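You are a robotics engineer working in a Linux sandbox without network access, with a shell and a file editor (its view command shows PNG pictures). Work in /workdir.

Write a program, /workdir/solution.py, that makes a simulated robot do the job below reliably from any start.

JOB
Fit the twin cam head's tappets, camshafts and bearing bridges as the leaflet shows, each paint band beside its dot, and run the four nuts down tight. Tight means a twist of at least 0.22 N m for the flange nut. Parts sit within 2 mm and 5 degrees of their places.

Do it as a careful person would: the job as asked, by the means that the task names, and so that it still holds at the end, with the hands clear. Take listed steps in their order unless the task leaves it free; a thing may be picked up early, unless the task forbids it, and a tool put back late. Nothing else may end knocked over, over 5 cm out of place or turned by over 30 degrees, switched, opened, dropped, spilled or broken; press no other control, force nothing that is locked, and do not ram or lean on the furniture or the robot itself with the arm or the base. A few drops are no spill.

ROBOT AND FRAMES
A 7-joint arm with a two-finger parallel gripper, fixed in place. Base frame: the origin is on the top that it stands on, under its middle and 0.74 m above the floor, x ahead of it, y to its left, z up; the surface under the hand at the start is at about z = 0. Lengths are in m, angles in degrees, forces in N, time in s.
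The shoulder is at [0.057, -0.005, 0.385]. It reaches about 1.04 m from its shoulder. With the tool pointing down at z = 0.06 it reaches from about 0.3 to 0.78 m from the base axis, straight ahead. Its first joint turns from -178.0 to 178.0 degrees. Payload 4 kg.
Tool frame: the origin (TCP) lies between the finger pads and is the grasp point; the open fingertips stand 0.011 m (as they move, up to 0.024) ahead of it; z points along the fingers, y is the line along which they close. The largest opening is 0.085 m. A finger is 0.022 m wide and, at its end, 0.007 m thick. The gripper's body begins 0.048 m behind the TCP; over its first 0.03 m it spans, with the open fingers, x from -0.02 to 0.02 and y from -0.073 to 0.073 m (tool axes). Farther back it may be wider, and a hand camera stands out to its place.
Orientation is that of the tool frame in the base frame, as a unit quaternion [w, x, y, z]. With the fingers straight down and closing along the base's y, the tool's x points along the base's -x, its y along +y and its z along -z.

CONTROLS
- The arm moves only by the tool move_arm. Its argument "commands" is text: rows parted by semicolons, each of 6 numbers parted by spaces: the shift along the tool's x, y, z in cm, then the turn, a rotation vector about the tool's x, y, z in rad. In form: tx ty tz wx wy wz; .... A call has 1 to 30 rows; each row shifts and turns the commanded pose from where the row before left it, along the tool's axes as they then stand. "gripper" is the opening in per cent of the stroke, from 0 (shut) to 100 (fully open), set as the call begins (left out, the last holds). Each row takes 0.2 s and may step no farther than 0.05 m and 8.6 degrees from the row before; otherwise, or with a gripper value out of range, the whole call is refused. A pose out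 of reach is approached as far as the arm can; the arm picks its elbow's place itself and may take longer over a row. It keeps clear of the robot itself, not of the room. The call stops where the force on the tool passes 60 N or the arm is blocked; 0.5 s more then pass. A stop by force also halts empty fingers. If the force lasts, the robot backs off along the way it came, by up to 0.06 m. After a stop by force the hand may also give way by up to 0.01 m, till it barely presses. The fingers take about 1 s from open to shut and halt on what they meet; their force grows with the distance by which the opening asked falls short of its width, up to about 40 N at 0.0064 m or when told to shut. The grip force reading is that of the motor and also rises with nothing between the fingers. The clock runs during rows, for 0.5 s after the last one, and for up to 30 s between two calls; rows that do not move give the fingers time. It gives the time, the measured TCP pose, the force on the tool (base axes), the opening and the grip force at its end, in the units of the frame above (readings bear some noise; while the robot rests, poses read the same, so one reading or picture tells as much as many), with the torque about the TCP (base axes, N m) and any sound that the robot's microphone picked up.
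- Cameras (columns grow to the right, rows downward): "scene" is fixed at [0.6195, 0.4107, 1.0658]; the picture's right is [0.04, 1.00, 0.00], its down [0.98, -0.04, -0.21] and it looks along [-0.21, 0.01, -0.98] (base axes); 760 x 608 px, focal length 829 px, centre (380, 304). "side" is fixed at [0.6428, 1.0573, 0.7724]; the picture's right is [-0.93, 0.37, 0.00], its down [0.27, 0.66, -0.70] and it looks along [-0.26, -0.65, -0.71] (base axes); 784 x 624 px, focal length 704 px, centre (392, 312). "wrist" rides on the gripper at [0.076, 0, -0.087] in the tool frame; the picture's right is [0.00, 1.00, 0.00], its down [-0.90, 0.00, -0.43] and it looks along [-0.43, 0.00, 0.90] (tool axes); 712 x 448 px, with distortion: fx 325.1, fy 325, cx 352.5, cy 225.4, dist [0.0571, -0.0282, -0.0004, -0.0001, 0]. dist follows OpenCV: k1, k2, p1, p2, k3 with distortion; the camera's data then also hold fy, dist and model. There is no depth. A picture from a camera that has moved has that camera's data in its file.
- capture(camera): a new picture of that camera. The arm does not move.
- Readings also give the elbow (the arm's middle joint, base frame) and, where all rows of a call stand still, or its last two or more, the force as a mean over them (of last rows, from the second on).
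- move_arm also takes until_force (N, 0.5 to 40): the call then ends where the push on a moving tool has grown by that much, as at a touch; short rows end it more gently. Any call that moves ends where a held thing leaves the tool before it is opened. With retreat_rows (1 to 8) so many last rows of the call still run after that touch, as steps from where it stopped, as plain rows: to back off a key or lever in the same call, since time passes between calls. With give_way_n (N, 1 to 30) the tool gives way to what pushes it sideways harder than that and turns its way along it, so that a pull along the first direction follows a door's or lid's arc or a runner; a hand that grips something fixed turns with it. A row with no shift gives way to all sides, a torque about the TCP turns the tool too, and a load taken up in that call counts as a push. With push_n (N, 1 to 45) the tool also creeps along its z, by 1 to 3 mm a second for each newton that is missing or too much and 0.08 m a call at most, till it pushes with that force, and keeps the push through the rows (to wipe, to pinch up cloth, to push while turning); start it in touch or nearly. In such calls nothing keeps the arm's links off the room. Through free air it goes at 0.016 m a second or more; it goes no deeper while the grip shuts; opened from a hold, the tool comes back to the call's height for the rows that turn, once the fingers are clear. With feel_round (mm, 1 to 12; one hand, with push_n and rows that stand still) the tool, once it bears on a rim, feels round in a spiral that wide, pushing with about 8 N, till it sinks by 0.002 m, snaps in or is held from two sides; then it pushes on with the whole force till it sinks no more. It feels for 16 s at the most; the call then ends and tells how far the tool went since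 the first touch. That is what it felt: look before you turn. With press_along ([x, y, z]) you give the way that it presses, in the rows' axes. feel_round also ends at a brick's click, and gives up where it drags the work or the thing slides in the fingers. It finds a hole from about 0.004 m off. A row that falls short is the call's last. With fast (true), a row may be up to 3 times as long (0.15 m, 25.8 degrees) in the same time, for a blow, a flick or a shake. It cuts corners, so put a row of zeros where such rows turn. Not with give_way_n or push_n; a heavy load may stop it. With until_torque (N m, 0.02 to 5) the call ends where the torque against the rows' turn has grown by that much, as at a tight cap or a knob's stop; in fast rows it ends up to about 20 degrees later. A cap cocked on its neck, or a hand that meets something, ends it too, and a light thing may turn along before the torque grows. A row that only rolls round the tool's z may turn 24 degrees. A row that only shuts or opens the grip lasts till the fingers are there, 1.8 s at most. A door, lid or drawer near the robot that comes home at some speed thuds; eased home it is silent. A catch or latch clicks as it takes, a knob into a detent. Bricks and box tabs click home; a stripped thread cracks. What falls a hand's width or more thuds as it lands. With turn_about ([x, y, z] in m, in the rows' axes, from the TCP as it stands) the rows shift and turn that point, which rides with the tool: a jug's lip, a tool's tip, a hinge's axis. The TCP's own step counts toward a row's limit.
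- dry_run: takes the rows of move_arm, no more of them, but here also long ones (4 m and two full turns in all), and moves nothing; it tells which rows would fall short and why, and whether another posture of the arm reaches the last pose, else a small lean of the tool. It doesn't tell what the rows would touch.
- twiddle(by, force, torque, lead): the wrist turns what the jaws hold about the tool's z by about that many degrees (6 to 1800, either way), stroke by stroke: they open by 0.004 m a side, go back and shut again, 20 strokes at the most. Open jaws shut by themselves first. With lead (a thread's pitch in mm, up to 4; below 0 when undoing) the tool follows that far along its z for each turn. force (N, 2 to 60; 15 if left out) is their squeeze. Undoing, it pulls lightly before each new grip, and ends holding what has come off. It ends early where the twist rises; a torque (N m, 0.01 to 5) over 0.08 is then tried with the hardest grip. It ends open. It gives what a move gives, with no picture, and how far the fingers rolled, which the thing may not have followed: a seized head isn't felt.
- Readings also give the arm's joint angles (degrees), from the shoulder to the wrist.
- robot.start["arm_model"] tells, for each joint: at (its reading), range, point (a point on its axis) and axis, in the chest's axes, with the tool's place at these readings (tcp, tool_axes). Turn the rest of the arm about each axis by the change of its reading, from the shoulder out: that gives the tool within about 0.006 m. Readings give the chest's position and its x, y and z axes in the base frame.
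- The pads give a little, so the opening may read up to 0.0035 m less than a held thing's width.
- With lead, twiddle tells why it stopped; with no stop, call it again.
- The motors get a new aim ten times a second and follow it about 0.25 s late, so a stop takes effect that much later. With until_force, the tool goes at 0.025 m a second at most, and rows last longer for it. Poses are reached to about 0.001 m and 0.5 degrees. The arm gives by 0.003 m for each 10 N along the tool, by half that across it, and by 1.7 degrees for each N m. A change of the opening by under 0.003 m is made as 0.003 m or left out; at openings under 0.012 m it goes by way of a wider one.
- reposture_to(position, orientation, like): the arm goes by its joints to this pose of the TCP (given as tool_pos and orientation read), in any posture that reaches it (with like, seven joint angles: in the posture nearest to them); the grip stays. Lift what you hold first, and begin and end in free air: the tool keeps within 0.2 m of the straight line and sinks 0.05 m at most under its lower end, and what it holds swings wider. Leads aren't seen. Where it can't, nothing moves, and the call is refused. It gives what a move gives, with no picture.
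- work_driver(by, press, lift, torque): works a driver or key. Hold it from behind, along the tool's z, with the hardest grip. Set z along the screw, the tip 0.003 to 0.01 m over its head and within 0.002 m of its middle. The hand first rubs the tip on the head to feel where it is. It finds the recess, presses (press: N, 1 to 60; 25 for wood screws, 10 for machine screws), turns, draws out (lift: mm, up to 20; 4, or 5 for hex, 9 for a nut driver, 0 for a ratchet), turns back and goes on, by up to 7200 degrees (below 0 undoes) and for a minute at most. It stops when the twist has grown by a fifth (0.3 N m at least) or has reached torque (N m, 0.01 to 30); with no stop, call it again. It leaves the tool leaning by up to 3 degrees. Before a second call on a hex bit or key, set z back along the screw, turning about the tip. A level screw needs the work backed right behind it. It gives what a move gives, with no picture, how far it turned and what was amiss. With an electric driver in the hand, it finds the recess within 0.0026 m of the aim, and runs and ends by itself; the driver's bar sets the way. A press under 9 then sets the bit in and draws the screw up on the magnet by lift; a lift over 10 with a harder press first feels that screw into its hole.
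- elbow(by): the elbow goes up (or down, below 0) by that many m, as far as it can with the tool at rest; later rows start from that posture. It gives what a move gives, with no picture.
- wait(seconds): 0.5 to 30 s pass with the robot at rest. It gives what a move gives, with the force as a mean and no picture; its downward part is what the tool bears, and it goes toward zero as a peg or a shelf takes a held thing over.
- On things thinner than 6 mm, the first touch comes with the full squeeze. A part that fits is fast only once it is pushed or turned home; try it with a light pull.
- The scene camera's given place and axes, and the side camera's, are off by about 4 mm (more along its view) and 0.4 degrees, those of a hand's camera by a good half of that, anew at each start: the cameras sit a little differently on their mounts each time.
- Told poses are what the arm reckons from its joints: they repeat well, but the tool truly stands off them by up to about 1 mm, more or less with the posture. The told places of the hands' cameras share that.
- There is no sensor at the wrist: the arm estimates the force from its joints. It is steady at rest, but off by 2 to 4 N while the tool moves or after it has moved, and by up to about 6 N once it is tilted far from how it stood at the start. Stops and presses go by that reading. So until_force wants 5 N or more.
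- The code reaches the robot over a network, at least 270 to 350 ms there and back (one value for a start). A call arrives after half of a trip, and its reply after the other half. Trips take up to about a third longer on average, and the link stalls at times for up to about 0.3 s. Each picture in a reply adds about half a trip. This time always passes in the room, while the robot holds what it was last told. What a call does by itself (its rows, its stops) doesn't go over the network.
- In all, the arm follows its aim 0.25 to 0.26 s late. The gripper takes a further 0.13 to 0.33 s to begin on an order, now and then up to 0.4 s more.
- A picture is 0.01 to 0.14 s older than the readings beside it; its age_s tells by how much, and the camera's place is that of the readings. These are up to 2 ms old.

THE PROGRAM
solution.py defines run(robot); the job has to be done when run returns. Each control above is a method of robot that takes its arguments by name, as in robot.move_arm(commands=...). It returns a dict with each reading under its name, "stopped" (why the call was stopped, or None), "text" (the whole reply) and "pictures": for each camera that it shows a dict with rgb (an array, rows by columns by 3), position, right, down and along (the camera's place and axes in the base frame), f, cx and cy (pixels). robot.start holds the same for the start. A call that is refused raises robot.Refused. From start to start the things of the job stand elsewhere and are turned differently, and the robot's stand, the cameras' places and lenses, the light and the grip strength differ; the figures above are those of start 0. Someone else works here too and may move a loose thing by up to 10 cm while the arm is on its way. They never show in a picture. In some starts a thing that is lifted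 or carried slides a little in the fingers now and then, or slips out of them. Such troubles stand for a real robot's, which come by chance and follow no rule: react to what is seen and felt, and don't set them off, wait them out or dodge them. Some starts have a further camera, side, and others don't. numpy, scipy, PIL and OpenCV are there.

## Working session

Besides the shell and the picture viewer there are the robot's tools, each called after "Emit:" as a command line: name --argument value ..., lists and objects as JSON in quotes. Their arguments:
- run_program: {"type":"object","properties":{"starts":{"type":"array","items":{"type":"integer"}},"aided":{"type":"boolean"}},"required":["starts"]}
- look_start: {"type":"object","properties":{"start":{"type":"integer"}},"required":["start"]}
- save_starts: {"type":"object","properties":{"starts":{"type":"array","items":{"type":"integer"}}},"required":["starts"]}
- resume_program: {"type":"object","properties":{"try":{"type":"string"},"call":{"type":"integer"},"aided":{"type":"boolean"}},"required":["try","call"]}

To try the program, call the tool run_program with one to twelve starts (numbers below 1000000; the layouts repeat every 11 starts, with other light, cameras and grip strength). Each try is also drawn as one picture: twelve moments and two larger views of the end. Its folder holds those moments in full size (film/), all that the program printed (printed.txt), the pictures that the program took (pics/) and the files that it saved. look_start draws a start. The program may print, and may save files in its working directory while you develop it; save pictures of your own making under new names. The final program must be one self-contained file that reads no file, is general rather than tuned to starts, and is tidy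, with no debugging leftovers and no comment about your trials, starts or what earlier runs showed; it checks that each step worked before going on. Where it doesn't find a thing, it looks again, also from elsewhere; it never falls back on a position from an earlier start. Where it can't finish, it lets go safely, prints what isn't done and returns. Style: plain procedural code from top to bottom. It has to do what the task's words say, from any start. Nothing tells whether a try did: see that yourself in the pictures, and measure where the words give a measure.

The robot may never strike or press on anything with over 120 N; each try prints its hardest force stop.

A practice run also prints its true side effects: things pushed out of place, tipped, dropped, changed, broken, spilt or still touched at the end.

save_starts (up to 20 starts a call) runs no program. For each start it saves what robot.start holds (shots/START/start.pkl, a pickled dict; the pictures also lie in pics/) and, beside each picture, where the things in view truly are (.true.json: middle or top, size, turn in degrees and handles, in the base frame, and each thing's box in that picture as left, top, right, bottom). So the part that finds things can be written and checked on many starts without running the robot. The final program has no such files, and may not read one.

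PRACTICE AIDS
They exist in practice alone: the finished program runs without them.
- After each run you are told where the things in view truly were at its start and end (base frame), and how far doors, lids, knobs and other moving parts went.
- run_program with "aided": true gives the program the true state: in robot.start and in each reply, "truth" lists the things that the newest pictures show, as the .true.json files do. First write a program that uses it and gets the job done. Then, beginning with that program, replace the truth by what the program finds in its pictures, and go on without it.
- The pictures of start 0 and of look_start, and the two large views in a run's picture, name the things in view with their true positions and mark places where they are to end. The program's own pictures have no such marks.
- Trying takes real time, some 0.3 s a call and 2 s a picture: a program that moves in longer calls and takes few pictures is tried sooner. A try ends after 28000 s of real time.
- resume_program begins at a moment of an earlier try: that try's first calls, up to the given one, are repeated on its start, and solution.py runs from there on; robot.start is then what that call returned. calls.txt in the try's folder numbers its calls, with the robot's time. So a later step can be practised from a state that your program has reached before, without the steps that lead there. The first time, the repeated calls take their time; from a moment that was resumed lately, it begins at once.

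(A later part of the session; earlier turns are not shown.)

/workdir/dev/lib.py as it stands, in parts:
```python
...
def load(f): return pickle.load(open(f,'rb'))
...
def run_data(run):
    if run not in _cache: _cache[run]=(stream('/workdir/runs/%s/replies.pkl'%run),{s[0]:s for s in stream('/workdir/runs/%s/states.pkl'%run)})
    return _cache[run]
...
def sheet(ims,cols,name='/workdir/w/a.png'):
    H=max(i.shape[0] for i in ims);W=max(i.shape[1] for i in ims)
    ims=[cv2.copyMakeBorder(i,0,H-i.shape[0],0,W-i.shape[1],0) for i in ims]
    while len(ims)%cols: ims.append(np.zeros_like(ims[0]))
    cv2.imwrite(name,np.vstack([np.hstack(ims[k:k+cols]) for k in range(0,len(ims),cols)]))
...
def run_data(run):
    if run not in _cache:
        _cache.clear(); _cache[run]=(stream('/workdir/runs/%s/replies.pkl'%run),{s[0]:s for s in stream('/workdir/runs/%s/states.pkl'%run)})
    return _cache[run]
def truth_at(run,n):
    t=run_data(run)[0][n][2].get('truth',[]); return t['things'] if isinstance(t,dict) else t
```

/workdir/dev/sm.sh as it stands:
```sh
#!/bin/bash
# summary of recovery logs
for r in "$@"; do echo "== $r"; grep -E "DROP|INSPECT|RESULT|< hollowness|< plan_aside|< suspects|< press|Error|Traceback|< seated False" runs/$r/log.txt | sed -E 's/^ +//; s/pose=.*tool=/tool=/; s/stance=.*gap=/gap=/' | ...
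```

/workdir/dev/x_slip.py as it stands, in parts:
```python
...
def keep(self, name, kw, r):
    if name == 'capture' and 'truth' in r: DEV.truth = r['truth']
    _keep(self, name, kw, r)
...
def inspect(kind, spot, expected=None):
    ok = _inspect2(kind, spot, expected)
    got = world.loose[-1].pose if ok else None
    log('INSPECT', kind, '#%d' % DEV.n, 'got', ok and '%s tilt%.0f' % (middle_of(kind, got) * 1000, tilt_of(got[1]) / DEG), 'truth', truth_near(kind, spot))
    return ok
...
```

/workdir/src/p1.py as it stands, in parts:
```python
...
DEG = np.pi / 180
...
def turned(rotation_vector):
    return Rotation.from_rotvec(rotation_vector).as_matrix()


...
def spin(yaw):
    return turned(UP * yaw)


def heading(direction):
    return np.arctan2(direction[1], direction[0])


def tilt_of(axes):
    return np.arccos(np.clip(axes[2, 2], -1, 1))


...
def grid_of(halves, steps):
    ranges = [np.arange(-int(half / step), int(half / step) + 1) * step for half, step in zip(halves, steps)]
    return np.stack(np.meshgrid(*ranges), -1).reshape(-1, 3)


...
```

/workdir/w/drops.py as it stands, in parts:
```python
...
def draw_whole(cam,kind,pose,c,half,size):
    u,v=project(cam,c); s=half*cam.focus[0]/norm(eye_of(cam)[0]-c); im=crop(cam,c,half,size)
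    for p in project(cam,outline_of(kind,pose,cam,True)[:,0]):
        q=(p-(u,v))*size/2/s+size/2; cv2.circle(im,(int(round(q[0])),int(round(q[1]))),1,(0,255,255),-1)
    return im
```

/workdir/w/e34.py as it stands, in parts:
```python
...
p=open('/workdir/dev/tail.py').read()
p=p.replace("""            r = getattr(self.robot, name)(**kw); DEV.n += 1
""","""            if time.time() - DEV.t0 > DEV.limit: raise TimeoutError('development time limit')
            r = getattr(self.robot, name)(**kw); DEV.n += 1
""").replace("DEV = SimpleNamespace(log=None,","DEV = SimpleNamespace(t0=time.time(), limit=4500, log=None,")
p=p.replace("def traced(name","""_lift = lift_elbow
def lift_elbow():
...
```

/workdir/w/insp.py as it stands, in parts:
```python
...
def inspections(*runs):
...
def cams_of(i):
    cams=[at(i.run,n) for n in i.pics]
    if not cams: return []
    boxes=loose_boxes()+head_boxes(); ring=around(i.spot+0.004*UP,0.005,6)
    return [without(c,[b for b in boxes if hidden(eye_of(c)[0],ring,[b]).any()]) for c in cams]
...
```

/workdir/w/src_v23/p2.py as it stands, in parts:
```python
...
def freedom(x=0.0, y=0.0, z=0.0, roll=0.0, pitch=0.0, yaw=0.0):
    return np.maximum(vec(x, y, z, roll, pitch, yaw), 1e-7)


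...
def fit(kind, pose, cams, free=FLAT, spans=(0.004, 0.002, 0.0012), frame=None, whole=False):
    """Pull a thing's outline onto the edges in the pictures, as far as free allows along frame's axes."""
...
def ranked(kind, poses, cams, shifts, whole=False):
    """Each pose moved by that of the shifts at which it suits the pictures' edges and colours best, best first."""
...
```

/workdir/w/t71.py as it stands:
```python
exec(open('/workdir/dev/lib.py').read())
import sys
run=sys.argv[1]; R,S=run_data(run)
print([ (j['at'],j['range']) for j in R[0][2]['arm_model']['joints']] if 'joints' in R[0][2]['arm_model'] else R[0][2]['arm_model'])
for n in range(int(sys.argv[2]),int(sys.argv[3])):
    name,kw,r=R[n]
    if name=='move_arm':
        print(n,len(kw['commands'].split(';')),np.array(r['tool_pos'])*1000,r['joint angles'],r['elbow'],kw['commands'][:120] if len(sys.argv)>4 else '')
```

```bash
cd /workdir; sed -i 's/< seated False/< seated False|< plan_for/' dev/sm.sh; W=230 dev/sm.sh 023_start41 023_start30 023_start2 023_start4 023_start0 023_start9 | grep -v "tappet" | grep -v "put=<\[-*75\.\|put=<\[ *-*75"
```

```text
== 023_start41
< plan_for  {grip=<[ 6.8 -7.2 16.2] y179.4 l[ -2.8 -24. ]> take=<[ -3.2 248.4  32. ] y174.9> put=<[ 0. 28. 86.] y0.0>}
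DROP inlet camshaft home
INSPECT inlet camshaft #175 got [ -5.8 248.2  32.1] tilt16 truth [-13. 250.  32.] y174 tilt11
< plan_for  {grip=<[ 6.8 -1.5 16.9] y-0.1 l[3. 5.]> take=<[ -5.8 248.2  32.1] y174.7 tilt16 to87> put=<[ 0. 28. 86.] y0.0>}
INSPECT inlet camshaft #245 got [216.7 331.4  87.3] tilt4 truth [219. 340.  86.] y79 tilt5
RESULT inlet camshaft True left 0 of 0 truth [219. 340.  86.] y79 tilt5
< plan_for  {grip=<[ 4.3 -3.7  9.7] y178.3 l[ -8.6 -21.1]> take=<[  1.3 306.3  32. ] y174.9> put=<[  0. -28.  86.] y0.0>}
INSPECT exhaust camshaft #327 got [ -0.3 303.9  32.5] tilt8 truth [ -7. 305.  32.] y174 tilt2
< plan_for  {grip=<[ 8.  -0.8  5.9] y0.0 l[0. 8.]> take=<[ -0.3 303.9  32.5] y175.3 tilt8 to-84> put=<[  0. -28.  86.] y0.0>}
DROP exhaust camshaft [ 16.1 306.4 170. ]
INSPECT exhaust camshaft #375 got [ 20.2 302.3  40.3] tilt24 truth [ 13. 304.  40.] y174 tilt13
< plan_for  {grip=<[10.5 -1.7  7.8] y0.6 l[-5.9 12. ]> take=<[ 20.2 302.3  40.3] y174.7 tilt24 to-91> put=<[  0. -28.  86.] y0.0>}
INSPECT exhaust camshaft #418 got [ 20.2 302.2  40.5] tilt24 truth [ 13. 304.  40.] y174 tilt13
< plan_for  {grip=<[ 8.  -2.   7.4] y0.0 l[ 0. 15.]> take=<[ 20.2 302.2  40.5] y174.7 tilt24 to-91> put=<[  0. -28.  86.] y0.0>}
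INSPECT exhaust camshaft #455 got [271.7 320.9  87.3] tilt12 truth [273. 330.  86.] y78 tilt8
< plan_for  {grip=<[6.8 0.4 6.8] y-179.9 l[-3.  3.]> take=<[271.7 320.9  87.3] y79.2 tilt12 to-11> put=<[  0. -28.  86.] y0.0>}
INSPECT exhaust camshaft #490 got [271.7 320.3  87.4] tilt12 truth [273. 329.  86.] y78 tilt4
< plan_for  {grip=<[ 8.  -0.6  5.4] y0.0 l[0. 6.]> take=<[271.7 320.3  87.4] y79.0 tilt12 to168> put=<[  0. -28.  86.] y0.0>}
INSPECT exhaust camshaft #525 got [271.6 320.1  87.6] tilt12 truth [273. 329.  86.] y78 tilt8
< plan_for  {grip=<[6.8 0.4 6.8] y-179.9 l[-3.  3.]> take=<[271.6 320.1  87.6] y78.9 tilt12 to-9> put=<[  0. -28.  86.] y0.0>}
INSPECT exhaust camshaft #560 got [271.7 319.9  87.6] tilt4 truth [273. 328.  86.] y78 tilt4
RESULT exhaust camshaft True left 0 of 0 truth [273. 328.  86.] y78 tilt4
== 023_start30
< plan_for  {grip=<[ 6.8 -6.1 15.8] y179.4 l[ -2.9 -21. ]> take=<[ -4.9 250.   32. ] y174.2> put=<[ 0. 28. 86.] y0.0>}
DROP inlet camshaft home
INSPECT inlet camshaft #165 got [ -5.2 249.8  33.3] tilt28 truth [-13. 250.  32.] y174 tilt28
< plan_for  {grip=<[  8.  -14.4  13.9] y0.0 l[ 0. 46.]> take=<[ -5.2 249.8  33.3] y174.2 tilt28 to-96> put=<[ 0. 28. 86.] y0.0 tilt10 to90>}
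INSPECT inlet camshaft #279 got [217.7 334.2  86.6] tilt12 truth [219. 341.  86.] y78 tilt10
< plan_for  {grip=<[ 8.  -0.6  5.4] y0.0 l[0. 6.]> take=<[217.7 334.2  86.6] y78.5 tilt12 to170> put=<[ 0. 28. 86.] y0.0>}
INSPECT inlet camshaft #314 got [217.5 334.2  86.6] tilt4 truth [219. 341.  86.] y78 tilt2
< press  -0.0005065
RESULT inlet camshaft True left 0 of 0 truth [219. 341.  86.] y78 tilt2
< plan_for  {grip=<[ 8.  -0.   3.8] y0.0 tilt180 to90> take=<[  0.4 306.   32. ] y174.4> put=<[  0. -28.  86.] y0.0>}
DROP exhaust camshaft [ 55.3 311.3 170. ]
INSPECT exhaust camshaft #367 got [ 61.5 321.6  37.6] tilt32 truth [ 54. 322.  37.] y167 tilt26
< plan_for  {grip=<[6.8 2.1 8.6] y0.4 l[  2.9 -14. ]> take=<[ 61.5 321.6  37.6] y167.0 tilt32 to75> put=<[  0. -28.  86.] y0.0>}
INSPECT exhaust camshaft #409 got [ 61.5 321.7  37.6] tilt32 truth [ 54. 322.  37.] y167 tilt26
< plan_for  {grip=<[ 1.8  1.6 11.6] y-178.9 l[-14.9   8.1]> take=<[ 61.5 321.7  37.6] y167.0 tilt32 to75> put=<[  0. -28.  86.] y0.0>}
INSPECT exhaust camshaft #452 got [ 61.6 321.9  37.1] tilt28 truth [ 54. 323.  37.] y167 tilt24
< plan_for  {grip=<[-1.7 -1.2 14.2] y-1.1 l[23.9  5.1]> take=<[ 61.6 321.9  37.1] y167.0 tilt28 to73> put=<[  0. -28.  86.] y0.0>}
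INSPECT exhaust camshaft #494 got [ 61.8 322.3  36.6] tilt16 truth [ 54. 323.  36.] y171 tilt14
< plan_for  {grip=<[11.7 -0.3  9.8] y-179.8 l[ 9. -2.]> take=<[ 61.8 322.3  36.6] y170.6 tilt16 to74> put=<[  0. -28.  86.] y0.0>}
< suspects  [[ 62.2 322.1  39. ] [ 64.1 325.8  52. ]]
INSPECT exhaust camshaft #537 got [ 61.9 322.5  36.3] tilt16 truth [ 54. 323.  36.] y171 tilt14
< plan_for  {grip=<[ 3.1  7.  17.2] y2.3 l[ 11.4 -22.2]> take=<[ 61.9 322.5  36.3] y170.6 tilt16 to74> put=<[  0. -28.  86.] y0.0>}
INSPECT exhaust camshaft #573 got [272.3 322.9  86.8] tilt4 truth [273. 330.  86.] y79 tilt5
< press  -0.0004224
RESULT exhaust camshaft True left 0 of 0 truth [274. 330.  86.] y79 tilt5
== 023_start2
< plan_for  {grip=<[ 6.8 -1.6  7.3] y179.7 l[ -3. -12.]> take=<[ 43.9 263.5  32. ] y172.2> put=<[ 0. 28. 86.] y0.0>}
DROP inlet camshaft home
INSPECT inlet camshaft #132 got [ 43.1 263.5  33.5] tilt12 truth [ 35. 265.  32.] y172 tilt9
< plan_for  {grip=<[6.8 0.  7.5] y0.0 l[3. 0.]> take=<[ 43.1 263.5  33.5] y172.2 tilt12 to82> put=<[ 0. 28. 86.] y0.0>}
INSPECT inlet camshaft #169 got [338.4 284.5  86.6] tilt4 truth [330. 286.  86.] y169 tilt3
RESULT inlet camshaft True left 0 of 0 truth [330. 286.  86.] y169 tilt3
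< plan_for  {grip=<[ 8.  -0.2  4.6] y180.0 l[ 0. -3.]> take=<[ 51.6 319.1  32. ] y172.3> put=<[  0. -28.  86.] y0.0>}
DROP exhaust camshaft [263.1 335.5 170. ]
< suspects  [[272.8 335.2  98. ] [272.1 336.2 107.3]]
INSPECT exhaust camshaft #217 got [271.7 334.4  96.4] tilt14 truth [264. 336.  97.] y173 tilt13
< plan_for  {grip=<[ 10.5 -10.8  17.2] y1.7 l[-5.4 32.1]> take=<[271.7 334.4  96.4] y172.9 tilt14 to-42> put=<[  0. -28.  86.] y0.0>}
INSPECT exhaust camshaft #252 got [348.8 339.4  86.7] tilt0 truth [341. 341.  86.] y169 tilt2
RESULT exhaust camshaft True left 0 of 0 truth [341. 341.  86.] y169 tilt2
== 023_start4
< plan_for  {grip=<[ 8.  -0.6  5.4] y180.0 l[ 0. -6.]> take=<[ 21.  281.4  32. ] y-171.7> put=<[ 0. 28. 86.] y0.0>}
DROP inlet camshaft home
INSPECT inlet camshaft #127 got [ 20.6 281.3  33.4] tilt12 truth [ 14. 280.  32.] y-172 tilt11
< plan_for  {grip=<[8.  0.6 5.4] y0.0 l[ 0. -6.]> take=<[ 20.6 281.3  33.4] y-171.8 tilt12 to97> put=<[ 0. 28. 86.] y0.0>}
INSPECT inlet camshaft #163 got [364.8 322.3  86.7] tilt4 truth [364. 314.  86.] y-102 tilt0
RESULT inlet camshaft True left 0 of 0 truth [364. 314.  86.] y-102 tilt0
< plan_for  {grip=<[ 8.  -0.   3.8] y0.0 tilt180 to90> take=<[ 12.8 337.1  32. ] y-170.9> put=<[  0. -28.  86.] y0.0>}
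DROP exhaust camshaft [204.  329.4 170. ]
< suspects  [[205.7 329.6  62. ] [210.1 326.6  50.6] [212.  326.8  51.6]]
INSPECT exhaust camshaft #210 got [205.7 329.1  59.9] tilt19 truth [199. 327.  57.] y-172 tilt18
< plan_for  {grip=<[8.  0.6 5.4] y0.0 l[ 0. -6.]> take=<[205.7 329.1  59.9] y-172.3 tilt19 to147> put=<[  0. -28.  86.] y0.0>}
INSPECT exhaust camshaft #246 got [310.  333.9  87. ] tilt0 truth [309. 326.  86.] y-102 tilt2
RESULT exhaust camshaft True left 0 of 0 truth [309. 326.  86.] y-102 tilt2
== 023_start0
< plan_for  {grip=<[ 6.8 -0.   4.3] y-0.0 l[3. 0.]> take=<[303.3 674.1  32. ] y89.3> put=<[ 0. 28. 86.] y0.0>}
DROP inlet camshaft home
INSPECT inlet camshaft #118 got [303.2 672.7  33.4] tilt4 truth [302. 681.  32.] y89 tilt5
< plan_for  {grip=<[6.8 0.1 5.2] y0.0 l[ 3. -1.]> take=<[303.2 672.7  33.4] y89.1 tilt4 to-0> put=<[ 0. 28. 86.] y0.0>}
INSPECT inlet camshaft #154 got [405.9 395.3  86.3] tilt0 truth [413. 397.  86.] y11 tilt1
RESULT inlet camshaft True left 0 of 0 truth [413. 397.  86.] y11 tilt1
< plan_for  {grip=<[5.5 0.  4.8] y0.0 l[ 6. -0.]> take=<[359.3 672.5  32. ] y89.6> put=<[  0. -28.  86.] y0.0>}
DROP exhaust camshaft [420.1 346.4 170. ]
< press  0.004666
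< suspects  [[416.4 335.3  88. ]]
INSPECT exhaust camshaft #213 got [416.2 333.2  87.3] tilt19 truth [415. 341.  89.] y91 tilt18
< plan_for  {grip=<[ 8.  -0.5  5.2] y0.0 l[0. 5.]> take=<[416.2 333.2  87.3] y90.8 tilt19 to-114> put=<[  0. -28.  86.] y0.0>}
INSPECT exhaust camshaft #248 got [416.8 340.1  86.3] tilt4 truth [423. 342.  86.] y11 tilt3
RESULT exhaust camshaft True left 0 of 0 truth [423. 342.  86.] y11 tilt3
== 023_start9
< plan_for  {grip=<[ 8.  -0.6  5.4] y0.0 l[0. 6.]> take=<[202. 178.  32.] y139.1> put=<[ 0. 28. 86.] y0.0>}
DROP inlet camshaft home
INSPECT inlet camshaft #124 got [201.1 178.9  33.8] tilt5 truth [196. 183.  32.] y139 tilt6
< plan_for  {grip=<[ 8.  -1.1  6.4] y0.0 l[ 0. 10.]> take=<[201.1 178.9  33.8] y139.5 tilt5 to-103> put=<[ 0. 28. 86.] y0.0>}
INSPECT inlet camshaft #159 got [473.6  30.2  86.8] tilt8 truth [481.  30.  86.] y5 tilt8
< plan_for  {grip=<[8.  0.5 5.2] y0.0 l[ 0. -5.]> take=<[473.6  30.2  86.8] y5.0 tilt8 to-87> put=<[ 0. 28. 86.] y0.0>}
INSPECT inlet camshaft #194 got [474.6  30.4  86.9] tilt0 truth [482.  31.  86.] y5 tilt1
RESULT inlet camshaft True left 0 of 0 truth [482.  31.  86.] y5 tilt1
< plan_for  {grip=<[8.  0.  3.8] y0.0 tilt180 to-90> take=<[238.9 220.2  32. ] y139.1> put=<[  0. -28.  86.] y0.0>}
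DROP exhaust camshaft [337.2 122.7 170. ]
INSPECT exhaust camshaft #241 got [345.3 128.4  25.6] tilt80 truth [338. 131.  25.] y158 tilt53
< plan_for  {grip=<[  9.2 -17.8  10.7] y2.6 tilt121 to93> take=<[345.3 128.4  25.6] y157.7 tilt80 to-111> put=<[  0. -28.  86.] y0.0 tilt23 to90>}
INSPECT exhaust camshaft #276 got [478.6 -25.5  87. ] tilt0 truth [486. -25.  86.] y5 tilt3
RESULT exhaust camshaft True left 0 of 0 truth [486. -25.  86.] y5 tilt3
```

```bash
cd /workdir && grep -v " dry " runs/023_start41/log.txt | grep -A22 "fit_part exhaust camshaft" | cut -c1-220; echo ...; grep -v " dry " runs/023_start41/log.txt | grep -A16 "INSPECT exhaust camshaft #375" | cut -c1-220;  for n in 367 409 452 494; do echo ...; grep -v " dry " runs/023_start30/log.txt | grep -A16 "INSPECT exhaust camshaft #$n" | grep -v "pic wrist\|> pick\|step_at"| cut -c1-220; done
```

```text
> fit_part exhaust camshaft
  < step_at  None
  #248 t333.9 1r <[235.5 278.  212.4] y-70.0 l[-0.1  0.1]> e[-0.1 -0.1  0.1] F[0.8 0.6 2.2] T0.03 g28.5/0 j7 -98 gap=0.028 
  < plan_for  {grip=<[ 4.3 -3.7  9.7] y178.3 l[ -8.6 -21.1]> take=<[  1.3 306.3  32. ] y174.9> put=<[  0. -28.  86.] y0.0>}
  > pick {exhaust camshaft <[  1.3 306.3  32. ] y174.9> n180 s0.96 m0.62 d[-0.3 -2.2  0. ] [0.  0.  0.9]} {grip=<[ 4.3 -3.7  9.7] y178.3 l[ -8.6 -21.1]> take=<[  1.3 306.3  32. ] y174.9> put=<[  0. -28.  86.] y0.0>}
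    #291 t355.6 10r <[201.9 282.9 205.8] y-61.0 l[-1.2 -3.1]> e[204.5 -27.5  35.8] F[ 1.  -0.5 -0.6] T0.17 g28.5/0 j7 -91  out of reach, approached as far as the arm can: row 2 (row 2: the arm would meet the robot's body
  < pick  False
  > find_part exhaust camshaft [  1.3 306.3   0. ]
    > find_head
      #292 t356.7 3r <[202.  282.9 205.9] y-61.1 l[-1.2 -3.1]> e[-40.2 -45.3 -40.6] F[ 1.1 -0.7 -0.6] T0.19 g28.5/0 j7 -91  out of reach, approached as far as the arm can: row 1 (row 1: the arm would meet the robot's bod
      #293 pic wrist settle[ 0. -0.  0.] e[ 0. -0.  0.]
      < head_in  <[243.7 325.6   0. ] y79.1>
    < find_head  True
    > survey [(array([0.6, 0.3, 0. ]), 0.33, ['inlet tappet', 'exhaust tappet', 'nut'], np.float64(1.0405312266804243)) (array([0.2, 0.3, 0. ]), 0.44, [], np.float64(0.5309396254616647)) (array([-0. ,  0.3,  0. ]), 0.33,
      #294 t360.1 1r <[202.  282.9 205.9] y-61.1 l[-1.2 -3.1]> e[-0.  0. -0.] F[ 1.2 -0.5 -0.6] T0.18 g28.5/0 j7 -91  
      #295 t362.3 1r <[202.  282.9 205.9] y-61.1 l[-1.2 -3.1]> e[-0.  0. -0.] F[ 1.2 -0.6 -0.7] T0.18 g85.0/0 j7 -91 gap=0.0852 
      #296 t367.4 21r <[606.3 342.7 253. ] y91.1 l[-0.2  0.2]> e[ 0.1 -0.2  0.2] F[0.6 0.  0.4] T-0.09 g85.0/0 j7 59  
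      #297 pic wrist settle[ 0.  -0.   0.2] e[ 0.1 -0.   0.1]
      < parts_in  [{inlet tappet <[650.  285.2  29. ] y-0.0> n48 s1.00 m0.84 d[-0.1  0.5  0. ] [-0. -0. -0.]} {inlet tappet <[696.9 302.4  29. ] y0.0> n48 s1.00 m0.81 d[0.  0.3 0. ] [-0. -0.  0.]}]
      < parts_in  [{exhaust tappet <[631.1 336.9  29. ] y-0.0> n47 s0.98 m0.67 d[ 0.2 -0.2  0. ] [-0. -0. -0.]} {exhaust tappet <[678.2 354.   29. ] y-0.0> n47 s0.98 m0.66 d[0.4 0.2 0. ] [-0. -0. -0.]} {exhaust tappet <[
      < parts_in  [{nut <[518.1 353.9  19. ] y51.8> n78 s0.95 m0.73 d[-0.   0.2  0. ] [ 0.  -0.  -2.2]} {nut <[659.6 405.5  19. ] y47.2> n76 s0.89 m0.69 d[-0.   0.3  0. ] [ 0.   0.  -0.8]} {nut <[612.4 388.5  19. ] y0.2>
      #298 t371.6 11r <[242.5 363.7 359. ] y91.0 l[-0.  -0.3]> e[-0.6 -0.2 -0.1] F[ 0.9 -1.6 -0.3] T-0.13 g85.0/0 j7 27  
      #299 pic wrist settle[ 0.5  0.  -0.3] e[-0.  -0.1 -0.1]
...
    INSPECT exhaust camshaft #375 got [ 20.2 302.3  40.3] tilt24 truth [ 13. 304.  40.] y174 tilt13
  < find_part  None
  < step_at  None
  #376 t524.7 1r <[ 28.5 309.2 187.1] y-127.9 l[ 0.1 -0.1]> e[0.  0.1 0.2] F[ 0.2 -1.  -0.5] T-0.09 g28.1/0 j7 110 gap=0.028 
  < plan_for  {grip=<[10.5 -1.7  7.8] y0.6 l[-5.9 12. ]> take=<[ 20.2 302.3  40.3] y174.7 tilt24 to-91> put=<[  0. -28.  86.] y0.0>}
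  > pick {kind=exhaust camshaft pose=<[ 20.2 302.3  40.3] y174.7 tilt24 to-91> stray=True} {grip=<[10.5 -1.7  7.8] y0.6 l[-5.9 12. ]> take=<[ 20.2 302.3  40.3] y174.7 tilt24 to-91> put=<[  0. -28.  86.] y0.0>}
    #379 t530.8 8r <[ 10.2 302.4 170.4] y173.5 l[ -4.5 -12.3]> e[0.3 0.9 0.4] F[ 0.9 -0.7  0.6] T0.03 g28.1/0 j7 -16  
    #380 pic wrist settle[-0.  -0.6 -0. ] e[0.1 0.1 0.2]
    < fit pick {exhaust camshaft <[ 19.4 302.5  40.7] y174.2 tilt24 to-92> n142 s0.90 m0.58 d[ 0.9 -0.2  0.4] [ 0.   0.  -0.5]}
    #381 t535.0 3r <[  9.5 297.4 140.4] y173.5 l[ -4.3 -12. ]> e[ 1.5  5.5 45. ] F[-0.7 -0.7 -0.4] T0.00 g28.1/0 j7 -29  out of reach, approached as far as the arm can: row 1 (row 1: the arm would meet the robot's body; 
  < pick  False
  > find_part exhaust camshaft [ 20.2 302.3   0. ]
    > find_head
      #382 t538.3 10r <[246.5 323.9 247.2] y125.3 tilt180 to0> e[0.4 0.9 0.6] F[ 0.2 -0.7  1. ] T-0.07 g28.1/0 j7 -5  
      #383 elbow [451.   90.9 511.1] -> [172.8 111.1 774.9] tool moved [-0.5  0.  -0.5] j7 55 st position: [-0.0, -0.0001, 0.3847] chest axes: [[1.0, 0.0, 0.0], [0.0, 1.0, 0.0], [0.0, 0.0, 1.0]]
      #384 pic wrist settle[-0.1  0.2  0.2] e[-0.  0.  0.]
      < head_in  <[244.1 325.6   0. ] y79.2>
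...
    INSPECT exhaust camshaft #367 got [ 61.5 321.6  37.6] tilt32 truth [ 54. 322.  37.] y167 tilt26
  < find_part  None
  #368 t493.1 1r <[ 23.  282.2 158.5] y-135.8 l[0.1 0.3]> e[-0.1  0.1 -0. ] F[0.8 1.  1.1] T0.08 g28.3/0 j7 98 gap=0.028 
  < plan_for  {grip=<[6.8 2.1 8.6] y0.4 l[  2.9 -14. ]> take=<[ 61.5 321.6  37.6] y167.0 tilt32 to75> put=<[  0. -28.  86.] y0.0>}
    #371 t496.8 9r <[ 55.8 326.1 169.9] y166.6 l[ 4.7 17.9]> e[ 0.   0.4 -0.1] F[0.1 1.5 0.3] T0.02 g28.3/0 j7 78  
    < fit pick {exhaust camshaft <[ 61.9 322.2  37.7] y167.9 tilt32 to75> n114 s0.81 m0.50 d[-0.2 -0.7  0.1] [-0.   0.   0.9]}
    #373 t498.8 3r <[ 59.3 341.   91. ] y167.3 l[ 4.3 18.3]> e[ 0.3  0.2 -0.9] F[2.  0.7 0.8] T0.11 g28.3/0 j7 79  
    < fit pick {exhaust camshaft <[ 61.8 322.4  38.2] y167.0 tilt32 to75> n277 s0.90 m0.58 d[ 0.  -0.1  0.6] [ 0.   0.  -0.9]}
    #375 t502.8 12r <[ 56.6 328.9  52.1] y166.7 l[ 4.3 17.9]> e[0.5 2.4 5.9] F[1.2 1.  1.3] T-0.06 g28.3/0 j7 78 until_force=7 stopped in row 12: the force on the tool changed by as much as was asked; the commanded pose 
    < lower_to  0.005931
  < pick  False
  > find_part exhaust camshaft [ 61.5 321.6   0. ]
    > find_head
...
    INSPECT exhaust camshaft #409 got [ 61.5 321.7  37.6] tilt32 truth [ 54. 322.  37.] y167 tilt26
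  < find_part  None
  #410 t578.0 1r <[ 22.7 282.1 158.4] y-135.3 tilt180 to0> e[-0.2  0.3  0. ] F[1.3 0.9 1.1] T0.12 g27.6/0 j7 88 gap=0.028 
  < plan_for  {grip=<[ 1.8  1.6 11.6] y-178.9 l[-14.9   8.1]> take=<[ 61.5 321.7  37.6] y167.0 tilt32 to75> put=<[  0. -28.  86.] y0.0>}
    #414 t587.8 32r <[ 61.2 326.7 169.9] y-16.2 l[-15.7 -24.7]> e[ 0.1 -0.  -0.1] F[0.3 1.5 0.4] T0.04 g27.6/0 j7 -78  
    < fit pick {exhaust camshaft <[ 62.  322.7  37.8] y167.1 tilt32 to75> n141 s0.99 m0.59 d[-0.2 -1.   0.2] [ 0.  -0.   0.1]}
    #416 t590.0 4r <[ 65.6 346.1  91.8] y-15.9 l[-15.7 -24.7]> e[-0.  -0.6 -0.5] F[0.7 1.2 0.3] T0.14 g27.6/0 j7 -76  
    < fit pick {exhaust camshaft <[ 62.7 322.4  38.4] y167.0 tilt32 to75> n268 s0.88 m0.55 d[-0.8  0.1  0.8] [ 0.   0.  -0.1]}
    #418 t593.9 12r <[ 63.1 330.5  54.3] y-15.9 l[-15.8 -24.6]> e[0.8 3.1 5.9] F[ 2.2 -0.1  1.8] T-0.08 g27.6/0 j7 -74 until_force=7 stopped in row 12: the force on the tool changed by as much as was asked; the commanded
    < lower_to  0.00588
  < pick  False
  > find_part exhaust camshaft [ 61.5 321.7   0. ]
    > find_head
...
    INSPECT exhaust camshaft #452 got [ 61.6 321.9  37.1] tilt28 truth [ 54. 323.  37.] y167 tilt24
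  < find_part  None
  #453 t669.9 1r <[ 23.2 281.5 158. ] y-135.3 l[0.3 0. ]> e[-0.2  0.3  0. ] F[2.2 0.4 2.6] T0.15 g27.6/0 j7 92 gap=0.028 
  < plan_for  {grip=<[-1.7 -1.2 14.2] y-1.1 l[23.9  5.1]> take=<[ 61.6 321.9  37.1] y167.0 tilt28 to73> put=<[  0. -28.  86.] y0.0>}
    #456 t674.6 13r <[ 65.4 329.1 210.6] y160.0 l[23.5 34.1]> e[-0.   0.1  0.6] F[ 1.7 -0.4 -0.6] T-0.20 g27.6/0 j7 88  
    < fit pick {exhaust camshaft <[ 62.7 322.7  37.2] y167.3 tilt28 to74> n138 s0.99 m0.62 d[-0.8 -1.   0.1] [0.  0.  0.2]}
    #458 t677.0 5r <[ 71.2 355.4  89.1] y160.8 l[23.3 33.9]> e[-0.4 -0.  -0.1] F[1.  0.7 1.1] T0.08 g27.6/0 j7 90  
    < fit pick {exhaust camshaft <[ 62.9 322.6  36.5] y167.0 tilt28 to73> n260 s0.87 m0.59 d[-0.2  0.1 -0.6] [ 0.   0.  -0.2]}
    #460 t681.2 13r <[ 67.8 333.9  55.3] y160.2 l[23.  33.9]> e[1.2 4.3 6.3] F[ 3.  -0.4  1.6] T-0.36 g27.6/0 j7 91 until_force=7 stopped in row 13: the force on the tool changed by as much as was asked; the commanded po
    < lower_to  0.0063
  < pick  False
  > find_part exhaust camshaft [ 61.6 321.9   0. ]
    > find_head
...
    INSPECT exhaust camshaft #494 got [ 61.8 322.3  36.6] tilt16 truth [ 54. 323.  36.] y171 tilt14
  < find_part  None
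  #495 t756.4 1r <[ 24.2 284.5 157.8] y-135.7 l[0.  0.1]> e[ 0.1 -0.   0. ] F[ 1.9 -0.6  1.3] T0.05 g27.6/0 j7 96 gap=0.028 
  < plan_for  {grip=<[11.7 -0.3  9.8] y-179.8 l[ 9. -2.]> take=<[ 61.8 322.3  36.6] y170.6 tilt16 to74> put=<[  0. -28.  86.] y0.0>}
    #499 t767.4 32r <[ 50.6 327.2 170.1] y-7.9 l[  6.9 -17.9]> e[-0.4  0.   0.1] F[ 1.5  0.2 -0.9] T0.10 g27.6/0 j7 -110  
    < fit pick {exhaust camshaft <[ 61.7 323.   36.7] y172.8 tilt16 to77> n121 s0.79 m0.53 d[ 0.2 -0.7  0.1] [ 0.  -0.   2.2]}
    #501 t769.4 3r <[ 52.3 342.4  91.6] y-5.6 l[  6.9 -18.3]> e[-0.2  0.2 -0.3] F[1.9 1.  0.5] T-0.13 g27.6/0 j7 -109  
    < fit pick {exhaust camshaft <[ 61.8 324.2  36.4] y172.0 tilt16 to76> n195 s0.68 m0.54 d[ 0.1 -1.2 -0.1] [ 0.   0.  -0.8]}
    #503 t773.5 12r <[ 50.7 330.   52.4] y-6.1 l[  7.  -18.3]> e[-0.3  1.2  6.2] F[2.9 1.3 1.3] T-0.03 g27.6/0 j7 -111 until_force=7 stopped in row 12: the force on the tool changed by as much as was asked; the commanded
    < lower_to  0.006207
  < pick  False
  > find_part exhaust camshaft [ 61.8 322.3   0. ]
    > find_head
```

```bash
cd /workdir && cat w/insp.py w/t67.py
```

```text
exec(open('/workdir/w/drops.py').read())
def inspections(*runs):
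    out=[]
    for run in runs:
        cur=None
        for l in open('/workdir/runs/%s/log.txt'%run):
            m=re.search(r'> inspect (.*?) \[(.*?)\]',l)
            if m: cur=SimpleNamespace(run=run,kind=m.group(1),spot=vec(*m.group(2).split())/1000,pics=[],expected='<' in l[m.end():])
            m=re.search(r'#(\d+) pic wrist',l)
            if m and cur: cur.pics.append(int(m.group(1)))
            m=re.search(r'INSPECT .*? #(\d+) got (.*) truth ?(?:\[(.*?)\] y(\S+) tilt(\S+))?',l)
            if m:
                cur.n=int(m.group(1)); cur.got=m.group(2); cur.c=vec(*m.group(3).split())/1000 if m.group(3) else None
                cur.tilt=int(m.group(5)) if m.group(3) else None; cur.yaw=float(m.group(4)) if m.group(3) else None
                cur.real=cur.c is not None and norm(cur.c-cur.spot)<0.03
                out.append(cur); cur=None
    return out
def cams_of(i):
    cams=[at(i.run,n) for n in i.pics]
    if not cams: return []
    boxes=loose_boxes()+head_boxes(); ring=around(i.spot+0.004*UP,0.005,6)
    return [without(c,[b for b in boxes if hidden(eye_of(c)[0],ring,[b]).any()]) for c in cams]
def label(im,t): cv2.putText(im,t,(2,12),0,.42,(0,255,255),1); return im
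exec(open('/workdir/w/insp.py').read())
C=load('/workdir/w/camcases.pkl'); ims=[]; plots=[]
for k,(i,pose,T) in enumerate(C):
    cams=cams_of(i); way=pose[1][:,0]; level=spin(heading(way))@turned([0,-np.arcsin(way[2]),0])
    rolls=np.arange(-180,180,4); P=[(pose[0]-0.001*UP,level@turned([r*DEG,0,0])) for r in rolls]
    res=ranked(i.kind,P,cams,np.zeros((1,3)),True)
    rl=lambda p: turn_of(level.T@p[1])[0]/DEG
    tr=np.degrees(np.arccos(min(1,np.cos(T['tilt']*DEG)/np.cos(np.arcsin(way[2])))))
    print(k,i.run,i.n,len(cams),'true |roll| %.0f'%tr,'got',' '.join('%.0f(%.3f)'%(rl(r.pose),r.score) for r in res[:3]),'next',[ '%.0f(%.3f)'%(rl(r.pose),r.score) for r in res if abs(wrap((rl(r.pose)-rl(res[0].pose))*DEG))>20*DEG][0])
    if k in (8,4,12):
        for c in cams[:2]: ims.append(draw_whole(c,i.kind,res[0].pose,pose[0]-0.045*way,0.05,470))
sheet(ims,3)
```

```bash
cd /workdir && python3 w/t71.py 023_start41 225 297 | tail -22 | cut -c1-150; python3 w/t71.py 023_start41 360 385 | tail -16| cut -c1-150; python3 - <<'E'
exec(open('/workdir/dev/lib.py').read())
R,S=run_data('023_start41')
for n in (289,290,291,377,378,381): print(n,R[n][0],R[n][2]['text'][-330:] if R[n][0]=='move_arm' else R[n][2]['text'][:300]); print()
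E
```

```text
{'at': [38.45, 25.16, -9.42, 102.95, 5.32, 52.29, 130.23], 'range': [[-175.0, 175.0], [-126.0, 126.0], [-175.0, 175.0], [2.0, 145.0], [-175.0, 175.0],
225 5 [218.5 338.6 103.2] [59.6, 39.6, -0.5, 122.0, -18.0, 18.2, 36.3] [0.2, 0.228, 0.7091] 
226 1 [218.5 338.7 103.4] [59.5, 39.4, -0.7, 122.5, -18.0, 17.3, 36.4] [0.1999, 0.2278, 0.71] 
227 3 [221.9 338.8 143.2] [61.7, 33.4, 2.9, 121.5, -17.8, 24.7, 36.0] [0.175, 0.2021, 0.736] 
228 2 [221.7 338.  170.1] [62.8, 29.6, 4.4, 120.5, -16.1, 29.5, 34.1] [0.16, 0.1831, 0.75] 
229 1 [221.8 338.  169.7] [62.8, 29.7, 4.4, 120.4, -16.1, 29.5, 34.1] [0.16, 0.1831, 0.75] 
231 16 [162.6 313.1 212.7] [51.4, 23.0, -25.9, 123.5, 16.5, 36.5, 110.9] [0.1663, 0.1231, 0.7732] 
232 1 [162.8 313.4 212.3] [51.4, 23.2, -25.8, 123.4, 16.5, 36.6, 110.8] [0.1659, 0.124, 0.7729] 
235 12 [197.  385.9 212.1] [71.1, 28.3, 1.4, 109.7, -1.4, 42.2, 40.9] [0.1301, 0.1872, 0.7548] 
236 1 [196.5 386.2 212.1] [71.1, 28.3, 1.3, 109.7, -1.3, 42.1, 41.0] [0.1301, 0.1872, 0.7548] 
239 12 [269.8 351.3 212. ] [77.4, 29.4, 25.9, 110.7, -18.3, 43.7, -21.2] [0.1121, 0.2029, 0.7501] 
240 1 [269.9 351.5 212. ] [77.4, 29.4, 25.9, 110.7, -18.2, 43.7, -21.1] [0.1109, 0.2031, 0.7501] 
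243 12 [235.5 278.4 212.2] [91.2, 24.5, 44.3, 125.5, -27.2, 39.5, -98.3] [0.063, 0.1789, 0.766] 
244 1 [235.5 278.6 212.2] [91.2, 24.6, 44.2, 125.4, -27.1, 39.6, -98.2] [0.063, 0.1789, 0.766] 
248 1 [235.5 278.6 212.1] [91.2, 24.6, 44.2, 125.4, -27.1, 39.5, -98.2] [0.063, 0.1789, 0.766] 
291 10 [201.9 283.5 205.5] [91.9, 24.8, 41.1, 126.2, -29.0, 40.7, -91.0] [0.0611, 0.1811, 0.7651] 
292 3 [202.  283.5 205.6] [91.8, 24.8, 41.1, 126.2, -29.0, 40.8, -91.0] [0.0611, 0.1798, 0.765] 
294 1 [202.  283.5 205.6] [91.8, 24.8, 41.1, 126.2, -29.0, 40.8, -91.0] [0.0611, 0.1798, 0.765] 
295 1 [202.  283.5 205.6] [91.8, 24.8, 41.1, 126.2, -29.0, 40.8, -91.0] [0.0611, 0.1798, 0.765] 
296 21 [606.3 343.3 252.7] [32.4, 53.9, 0.8, 49.0, -0.6, 77.3, 59.3] [0.35, 0.1779, 0.6329] 
{'at': [38.45, 25.16, -9.42, 102.95, 5.32, 52.29, 130.23], 'range': [[-175.0, 175.0], [-126.0, 126.0], [-175.0, 175.0], [2.0, 145.0], [-175.0, 175.0],
362 13 [ 56.2 345.9 169.6] [64.4, 33.6, -35.8, 122.6, 35.1, 34.4, -72.9] [0.1651, 0.2043, 0.737] 
363 1 [ 56.5 345.5 157.7] [65.9, 34.9, -33.8, 123.3, 36.7, 32.2, -74.5] [0.163, 0.2151, 0.7321] 
366 13 [-23.  335.6 170.1] [64.2, 43.4, -58.3, 122.5, 54.3, 46.0, -15.3] [0.1921, 0.2528, 0.6939] 
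367 1 [-23.4 334.6 157.5] [65.7, 44.4, -56.1, 123.2, 56.6, 44.2, -17.4] [0.1871, 0.2621, 0.6889] 
372 13 [ 28.8 309.9 187.8] [46.0, 54.0, -80.8, 127.5, 64.3, 62.4, 68.4] [0.3019, 0.2349, 0.637] 
374 1 [ 28.6 309.7 186.7] [71.8, 26.5, -30.9, 128.1, 25.9, 31.4, 109.6] [0.1239, 0.1731, 0.7631] 
376 1 [ 28.6 309.8 186.8] [71.8, 26.4, -30.9, 128.1, 25.9, 31.4, 109.6] [0.1239, 0.1731, 0.7631] 
379 8 [ 10.3 303.  170.1] [65.9, 38.1, -59.7, 139.1, 80.2, 43.5, -16.1] [0.172, 0.23, 0.7191] 
381 3 [  9.6 298.1 140.1] [61.5, 81.5, -95.5, 140.9, 88.8, 96.4, -28.7] [0.269, 0.3589, 0.453] 
382 10 [246.6 324.6 246.9] [15.0, 73.4, -105.3, 112.1, 68.7, 97.3, -5.4] [0.451, 0.0909, 0.5111] 
289 dry_run every row is in reach

290 dry_run every row is in reach

291 move_arm  -91.0]
elbow: [0.0611, 0.1811, 0.7651]
out of reach, approached as far as the arm can: row 2 (row 2: the arm would meet the robot's body; short by 0.019 m and 5.0 degrees)
joints allow a turn about the tool's z of: [0.0, 0.0]
chest position: [-0.0, -0.0001, 0.3847]
chest axes: [[1.0, 0.0, 0.0], [0.0, 1.0, 0.0], [0.0, 0.0, 1.0]]

377 dry_run every row is in reach

378 dry_run every row is in reach

381 move_arm  -28.7]
elbow: [0.269, 0.3589, 0.453]
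out of reach, approached as far as the arm can: row 1 (row 1: the arm would meet the robot's body; short by 0.008 m and 0.0 degrees)
joints allow a turn about the tool's z of: [110.0, 0.0]
chest position: [-0.0, -0.0001, 0.3847]
chest axes: [[1.0, 0.0, 0.0], [0.0, 1.0, 0.0], [0.0, 0.0, 1.0]]
```

```bash
cd /workdir && cat > w/t73.py <<'E'
exec(open('/workdir/w/insp.py').read())
out=[]
for i in inspections(*['023_start%d'%k for k in (41,30,2,4,0,9)]):
    if 'cam' not in i.kind or i.got=='False': continue
    cams=cams_of(i); keep={}
    rw=right_way_round
    def spy(kind,pose,c):
        keep['p']=rw(kind,pose,c); return keep['p']
    right_way_round=spy; close_views=lambda k,s: cams
    T=[t for t in truth_at(i.run,i.n) if t['name']==i.kind][0]
    inspect(i.kind,i.spot); right_way_round=rw
    out.append((i,keep['p'],T)); print(i.run,i.n,len(cams),T['tilt'],round(tilt_of(keep['p'][1])/DEG),flush=True)
pickle.dump(out,open('/workdir/w/camcases2.pkl','wb'))
E
time python3 w/t73.py
```

```text
023_start41 175 3 11 16
023_start41 245 4 5 4
023_start41 327 4 2 8
023_start41 375 4 13 24
023_start41 418 4 13 24
023_start41 455 4 8 12
023_start41 490 4 4 12
023_start41 525 4 8 12
023_start41 560 4 4 4
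023_start30 165 3 28 28
023_start30 279 4 10 12
023_start30 314 4 2 4
023_start30 367 4 26 32
023_start30 409 4 26 32
023_start30 452 4 24 28
023_start30 494 4 14 16
023_start30 537 4 14 16
023_start30 573 4 5 4
023_start2 132 4 9 12
023_start2 169 4 3 4
023_start2 217 4 13 14
023_start2 252 4 2 0
023_start4 127 4 11 12
023_start4 163 4 0 4
023_start4 210 4 18 19
023_start4 246 4 2 0
023_start0 118 4 5 4
023_start0 154 4 1 0
023_start0 213 4 18 19
023_start0 248 4 3 4
023_start9 124 4 6 4
023_start9 159 4 8 8
023_start9 194 4 1 0
023_start9 241 4 53 80
023_start9 276 4 3 0
real	3m4.456s
user	3m16.106s
sys	0m5.571s
```

```bash
cd /workdir && cat > w/t74.py <<'E'
exec(open('/workdir/w/insp.py').read())
C=load('/workdir/w/camcases2.pkl')+load('/workdir/w/camcases.pkl'); ims=[]; E=[]
for k,(i,pose,T) in enumerate(C):
    cams=cams_of(i); way=pose[1][:,0]; level=spin(heading(way))@turned([0,-np.arcsin(way[2]),0])
    rl=lambda p: np.arctan2(*p[1][2,1:])/DEG
    tr=np.degrees(np.arccos(min(1,np.cos(T['tilt']*DEG)/np.cos(np.arcsin(way[2])))))
    rolls=np.arange(-180,180,2)
    a=ranked(i.kind,[(pose[0],level@turned([r*DEG,0,0])) for r in rolls[::2]],cams,np.zeros((1,3)),True)[0].pose
    b=ranked(i.kind,[(pose[0],level@turned([r*DEG,0,0])) for r in rolls[::2]],cams,grid_of((0.001,0.001,0.0016),(0.0005,0.0005,0.0008)),True)[0].pose
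    c=fit(i.kind,b,cams,freedom(0.002,0.002,0.002,0.2,0.02,0.02),(0.003,0.002,0.0015,0.0012),whole=True)
    e=[abs(rl(p))-tr for p in (a,b,c.pose)]; E.append(e)
    print(k,i.run,i.n,len(cams),'true %.0f'%tr,'got %.0f %.0f %.1f'%(rl(a),rl(b),rl(c.pose)),'dz %.1f %.1f %.1f'%tuple(1000*(p[0][2]-T['centre'][2]) for p in (a,b,c.pose)),'sp %.1f'%(c.spread[3]/DEG),flush=True)
    if k in (3,6,33):
        for cam in cams[:4]: ims.append(draw_whole(cam,i.kind,c.pose,pose[0],0.095,470))
E=np.array(E); print(np.median(np.abs(E),0),np.percentile(np.abs(E),90,axis=0))
sheet(ims,4)
E
time python3 w/t74.py
```

```text
0 023_start41 175 3 true 11 got 16 12 10.9 dz 0.1 0.9 1.0 sp 0.9
1 023_start41 245 4 true 5 got -4 -4 -7.1 dz 1.3 1.3 1.5 sp 0.8
2 023_start41 327 4 true 1 got -8 -8 -3.5 dz 0.5 2.1 1.5 sp 0.8
3 023_start41 375 4 true 13 got -24 -24 -25.3 dz 0.3 1.1 1.3 sp 0.7
4 023_start41 418 4 true 13 got -24 -24 -27.7 dz 0.5 1.3 1.5 sp 0.6
5 023_start41 455 4 true 8 got 12 12 12.3 dz 1.3 1.3 1.2 sp 0.7
6 023_start41 490 4 true 4 got -12 -12 -0.7 dz 1.4 1.4 1.3 sp 0.8
7 023_start41 525 4 true 8 got 12 12 12.6 dz 1.5 1.5 1.2 sp 0.7
8 023_start41 560 4 true 4 got -4 -4 0.2 dz 1.6 1.6 1.5 sp 0.8
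9 023_start30 165 3 true 28 got -28 -28 -26.8 dz 1.3 2.1 1.4 sp 0.6
10 023_start30 279 4 true 10 got -12 -12 -10.2 dz 0.6 0.6 0.7 sp 0.7
11 023_start30 314 4 true 2 got 4 4 0.6 dz 0.6 1.4 0.9 sp 0.7
12 023_start30 367 4 true 26 got 32 32 28.7 dz 0.6 1.4 1.0 sp 0.6
13 023_start30 409 4 true 26 got 32 32 29.9 dz 0.6 1.4 0.8 sp 0.6
14 023_start30 452 4 true 24 got 28 28 27.2 dz 0.1 0.9 0.4 sp 0.6
15 023_start30 494 4 true 14 got 16 16 17.2 dz 0.6 0.6 0.8 sp 0.6
16 023_start30 537 4 true 14 got 16 16 17.0 dz 0.3 1.1 0.7 sp 0.6
17 023_start30 573 4 true 5 got -4 -4 -4.7 dz 0.8 0.8 0.8 sp 0.7
18 023_start2 132 4 true 9 got 12 8 6.7 dz 1.5 1.5 1.6 sp 0.8
19 023_start2 169 4 true 3 got -4 -4 -1.6 dz 0.6 0.6 1.0 sp 0.7
20 023_start2 217 4 true 5 got -8 -8 -8.9 dz -0.6 -0.6 -0.4 sp 0.7
21 023_start2 252 4 true 2 got 0 0 2.9 dz 0.7 0.7 0.8 sp 0.8
22 023_start4 127 4 true 11 got 12 8 9.7 dz 1.4 2.2 1.5 sp 0.7
23 023_start4 163 4 true 0 got 4 4 -0.1 dz 0.7 0.7 1.0 sp 0.7
24 023_start4 210 4 true 11 got 12 12 15.2 dz 2.9 3.7 3.1 sp 0.6
25 023_start4 246 4 true 2 got 0 0 4.1 dz 1.0 1.0 1.1 sp 0.7
26 023_start0 118 4 true 5 got 4 0 3.2 dz 1.4 2.2 1.6 sp 0.7
27 023_start0 154 4 true 1 got 0 4 1.3 dz 0.3 1.1 0.6 sp 0.7
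28 023_start0 213 4 true 4 got -8 -8 -7.0 dz -1.7 -1.7 -1.6 sp 0.7
29 023_start0 248 4 true 3 got 4 4 3.2 dz 0.3 0.3 0.5 sp 0.7
30 023_start9 124 4 true 6 got -4 -4 4.3 dz 1.8 1.8 1.9 sp 0.7
31 023_start9 159 4 true 8 got 8 8 7.6 dz 0.8 1.6 1.2 sp 0.7
32 023_start9 194 4 true 1 got 0 0 0.3 dz 0.9 1.7 1.1 sp 0.7
33 023_start9 241 4 true 53 got -80 -76 -54.2 dz 0.6 1.4 0.5 sp 0.6
34 023_start9 276 4 true 3 got 0 0 0.7 dz 1.0 1.0 1.2 sp 0.7
35 021_start0 203 4 true 11 got 12 12 12.2 dz 1.9 2.7 2.3 sp 0.7
36 021_start0 231 4 true 0 got 0 0 -0.7 dz 1.1 1.9 1.4 sp 0.7
37 021_start0 315 4 true 11 got 12 12 16.5 dz 1.2 2.0 1.3 sp 0.7
38 021_start0 549 4 true 27 got 32 32 32.0 dz 1.3 1.3 1.5 sp 0.7
39 021_start0 906 4 true 56 got -60 -60 -56.4 dz 0.9 0.9 1.1 sp 0.9
40 021_start2 2061 3 true 1 got 0 -4 -0.1 dz 1.4 2.2 1.7 sp 0.8
41 021_start2 3493 3 true 11 got -12 -12 -11.1 dz 1.1 1.9 1.2 sp 0.8
42 021_start2 7627 4 true 28 got -16 -20 -25.5 dz 0.6 1.4 1.0 sp 0.6
43 021_start2 7866 4 true 2 got 0 0 1.6 dz 1.4 1.4 1.4 sp 0.7
44 021_start4 269 4 true 33 got -36 -32 -32.2 dz 2.4 3.2 2.6 sp 0.8
45 021_start4 317 3 true 13 got -12 -16 -14.5 dz 1.7 1.7 1.7 sp 0.7
46 021_start4 503 4 true 40 got -40 -40 -38.5 dz 0.5 1.3 0.9 sp 0.6
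47 021_start9 144 4 true 64 got -64 -64 -61.6 dz 0.9 1.7 0.9 sp 0.5
48 021_start9 1139 4 true 52 got -68 -56 -52.0 dz 1.0 2.6 0.8 sp 0.6
49 021_start9 1465 4 true 11 got -24 -24 -12.7 dz 1.4 1.4 1.5 sp 0.6
50 021_start9 1556 4 true 11 got -12 -12 -11.0 dz 1.3 1.3 1.6 sp 0.6
[2.0023 2.1124 1.5536] [11.1147  7.9332  4.3657]
real	2m6.487s
user	2m3.855s
sys	0m2.643s
```

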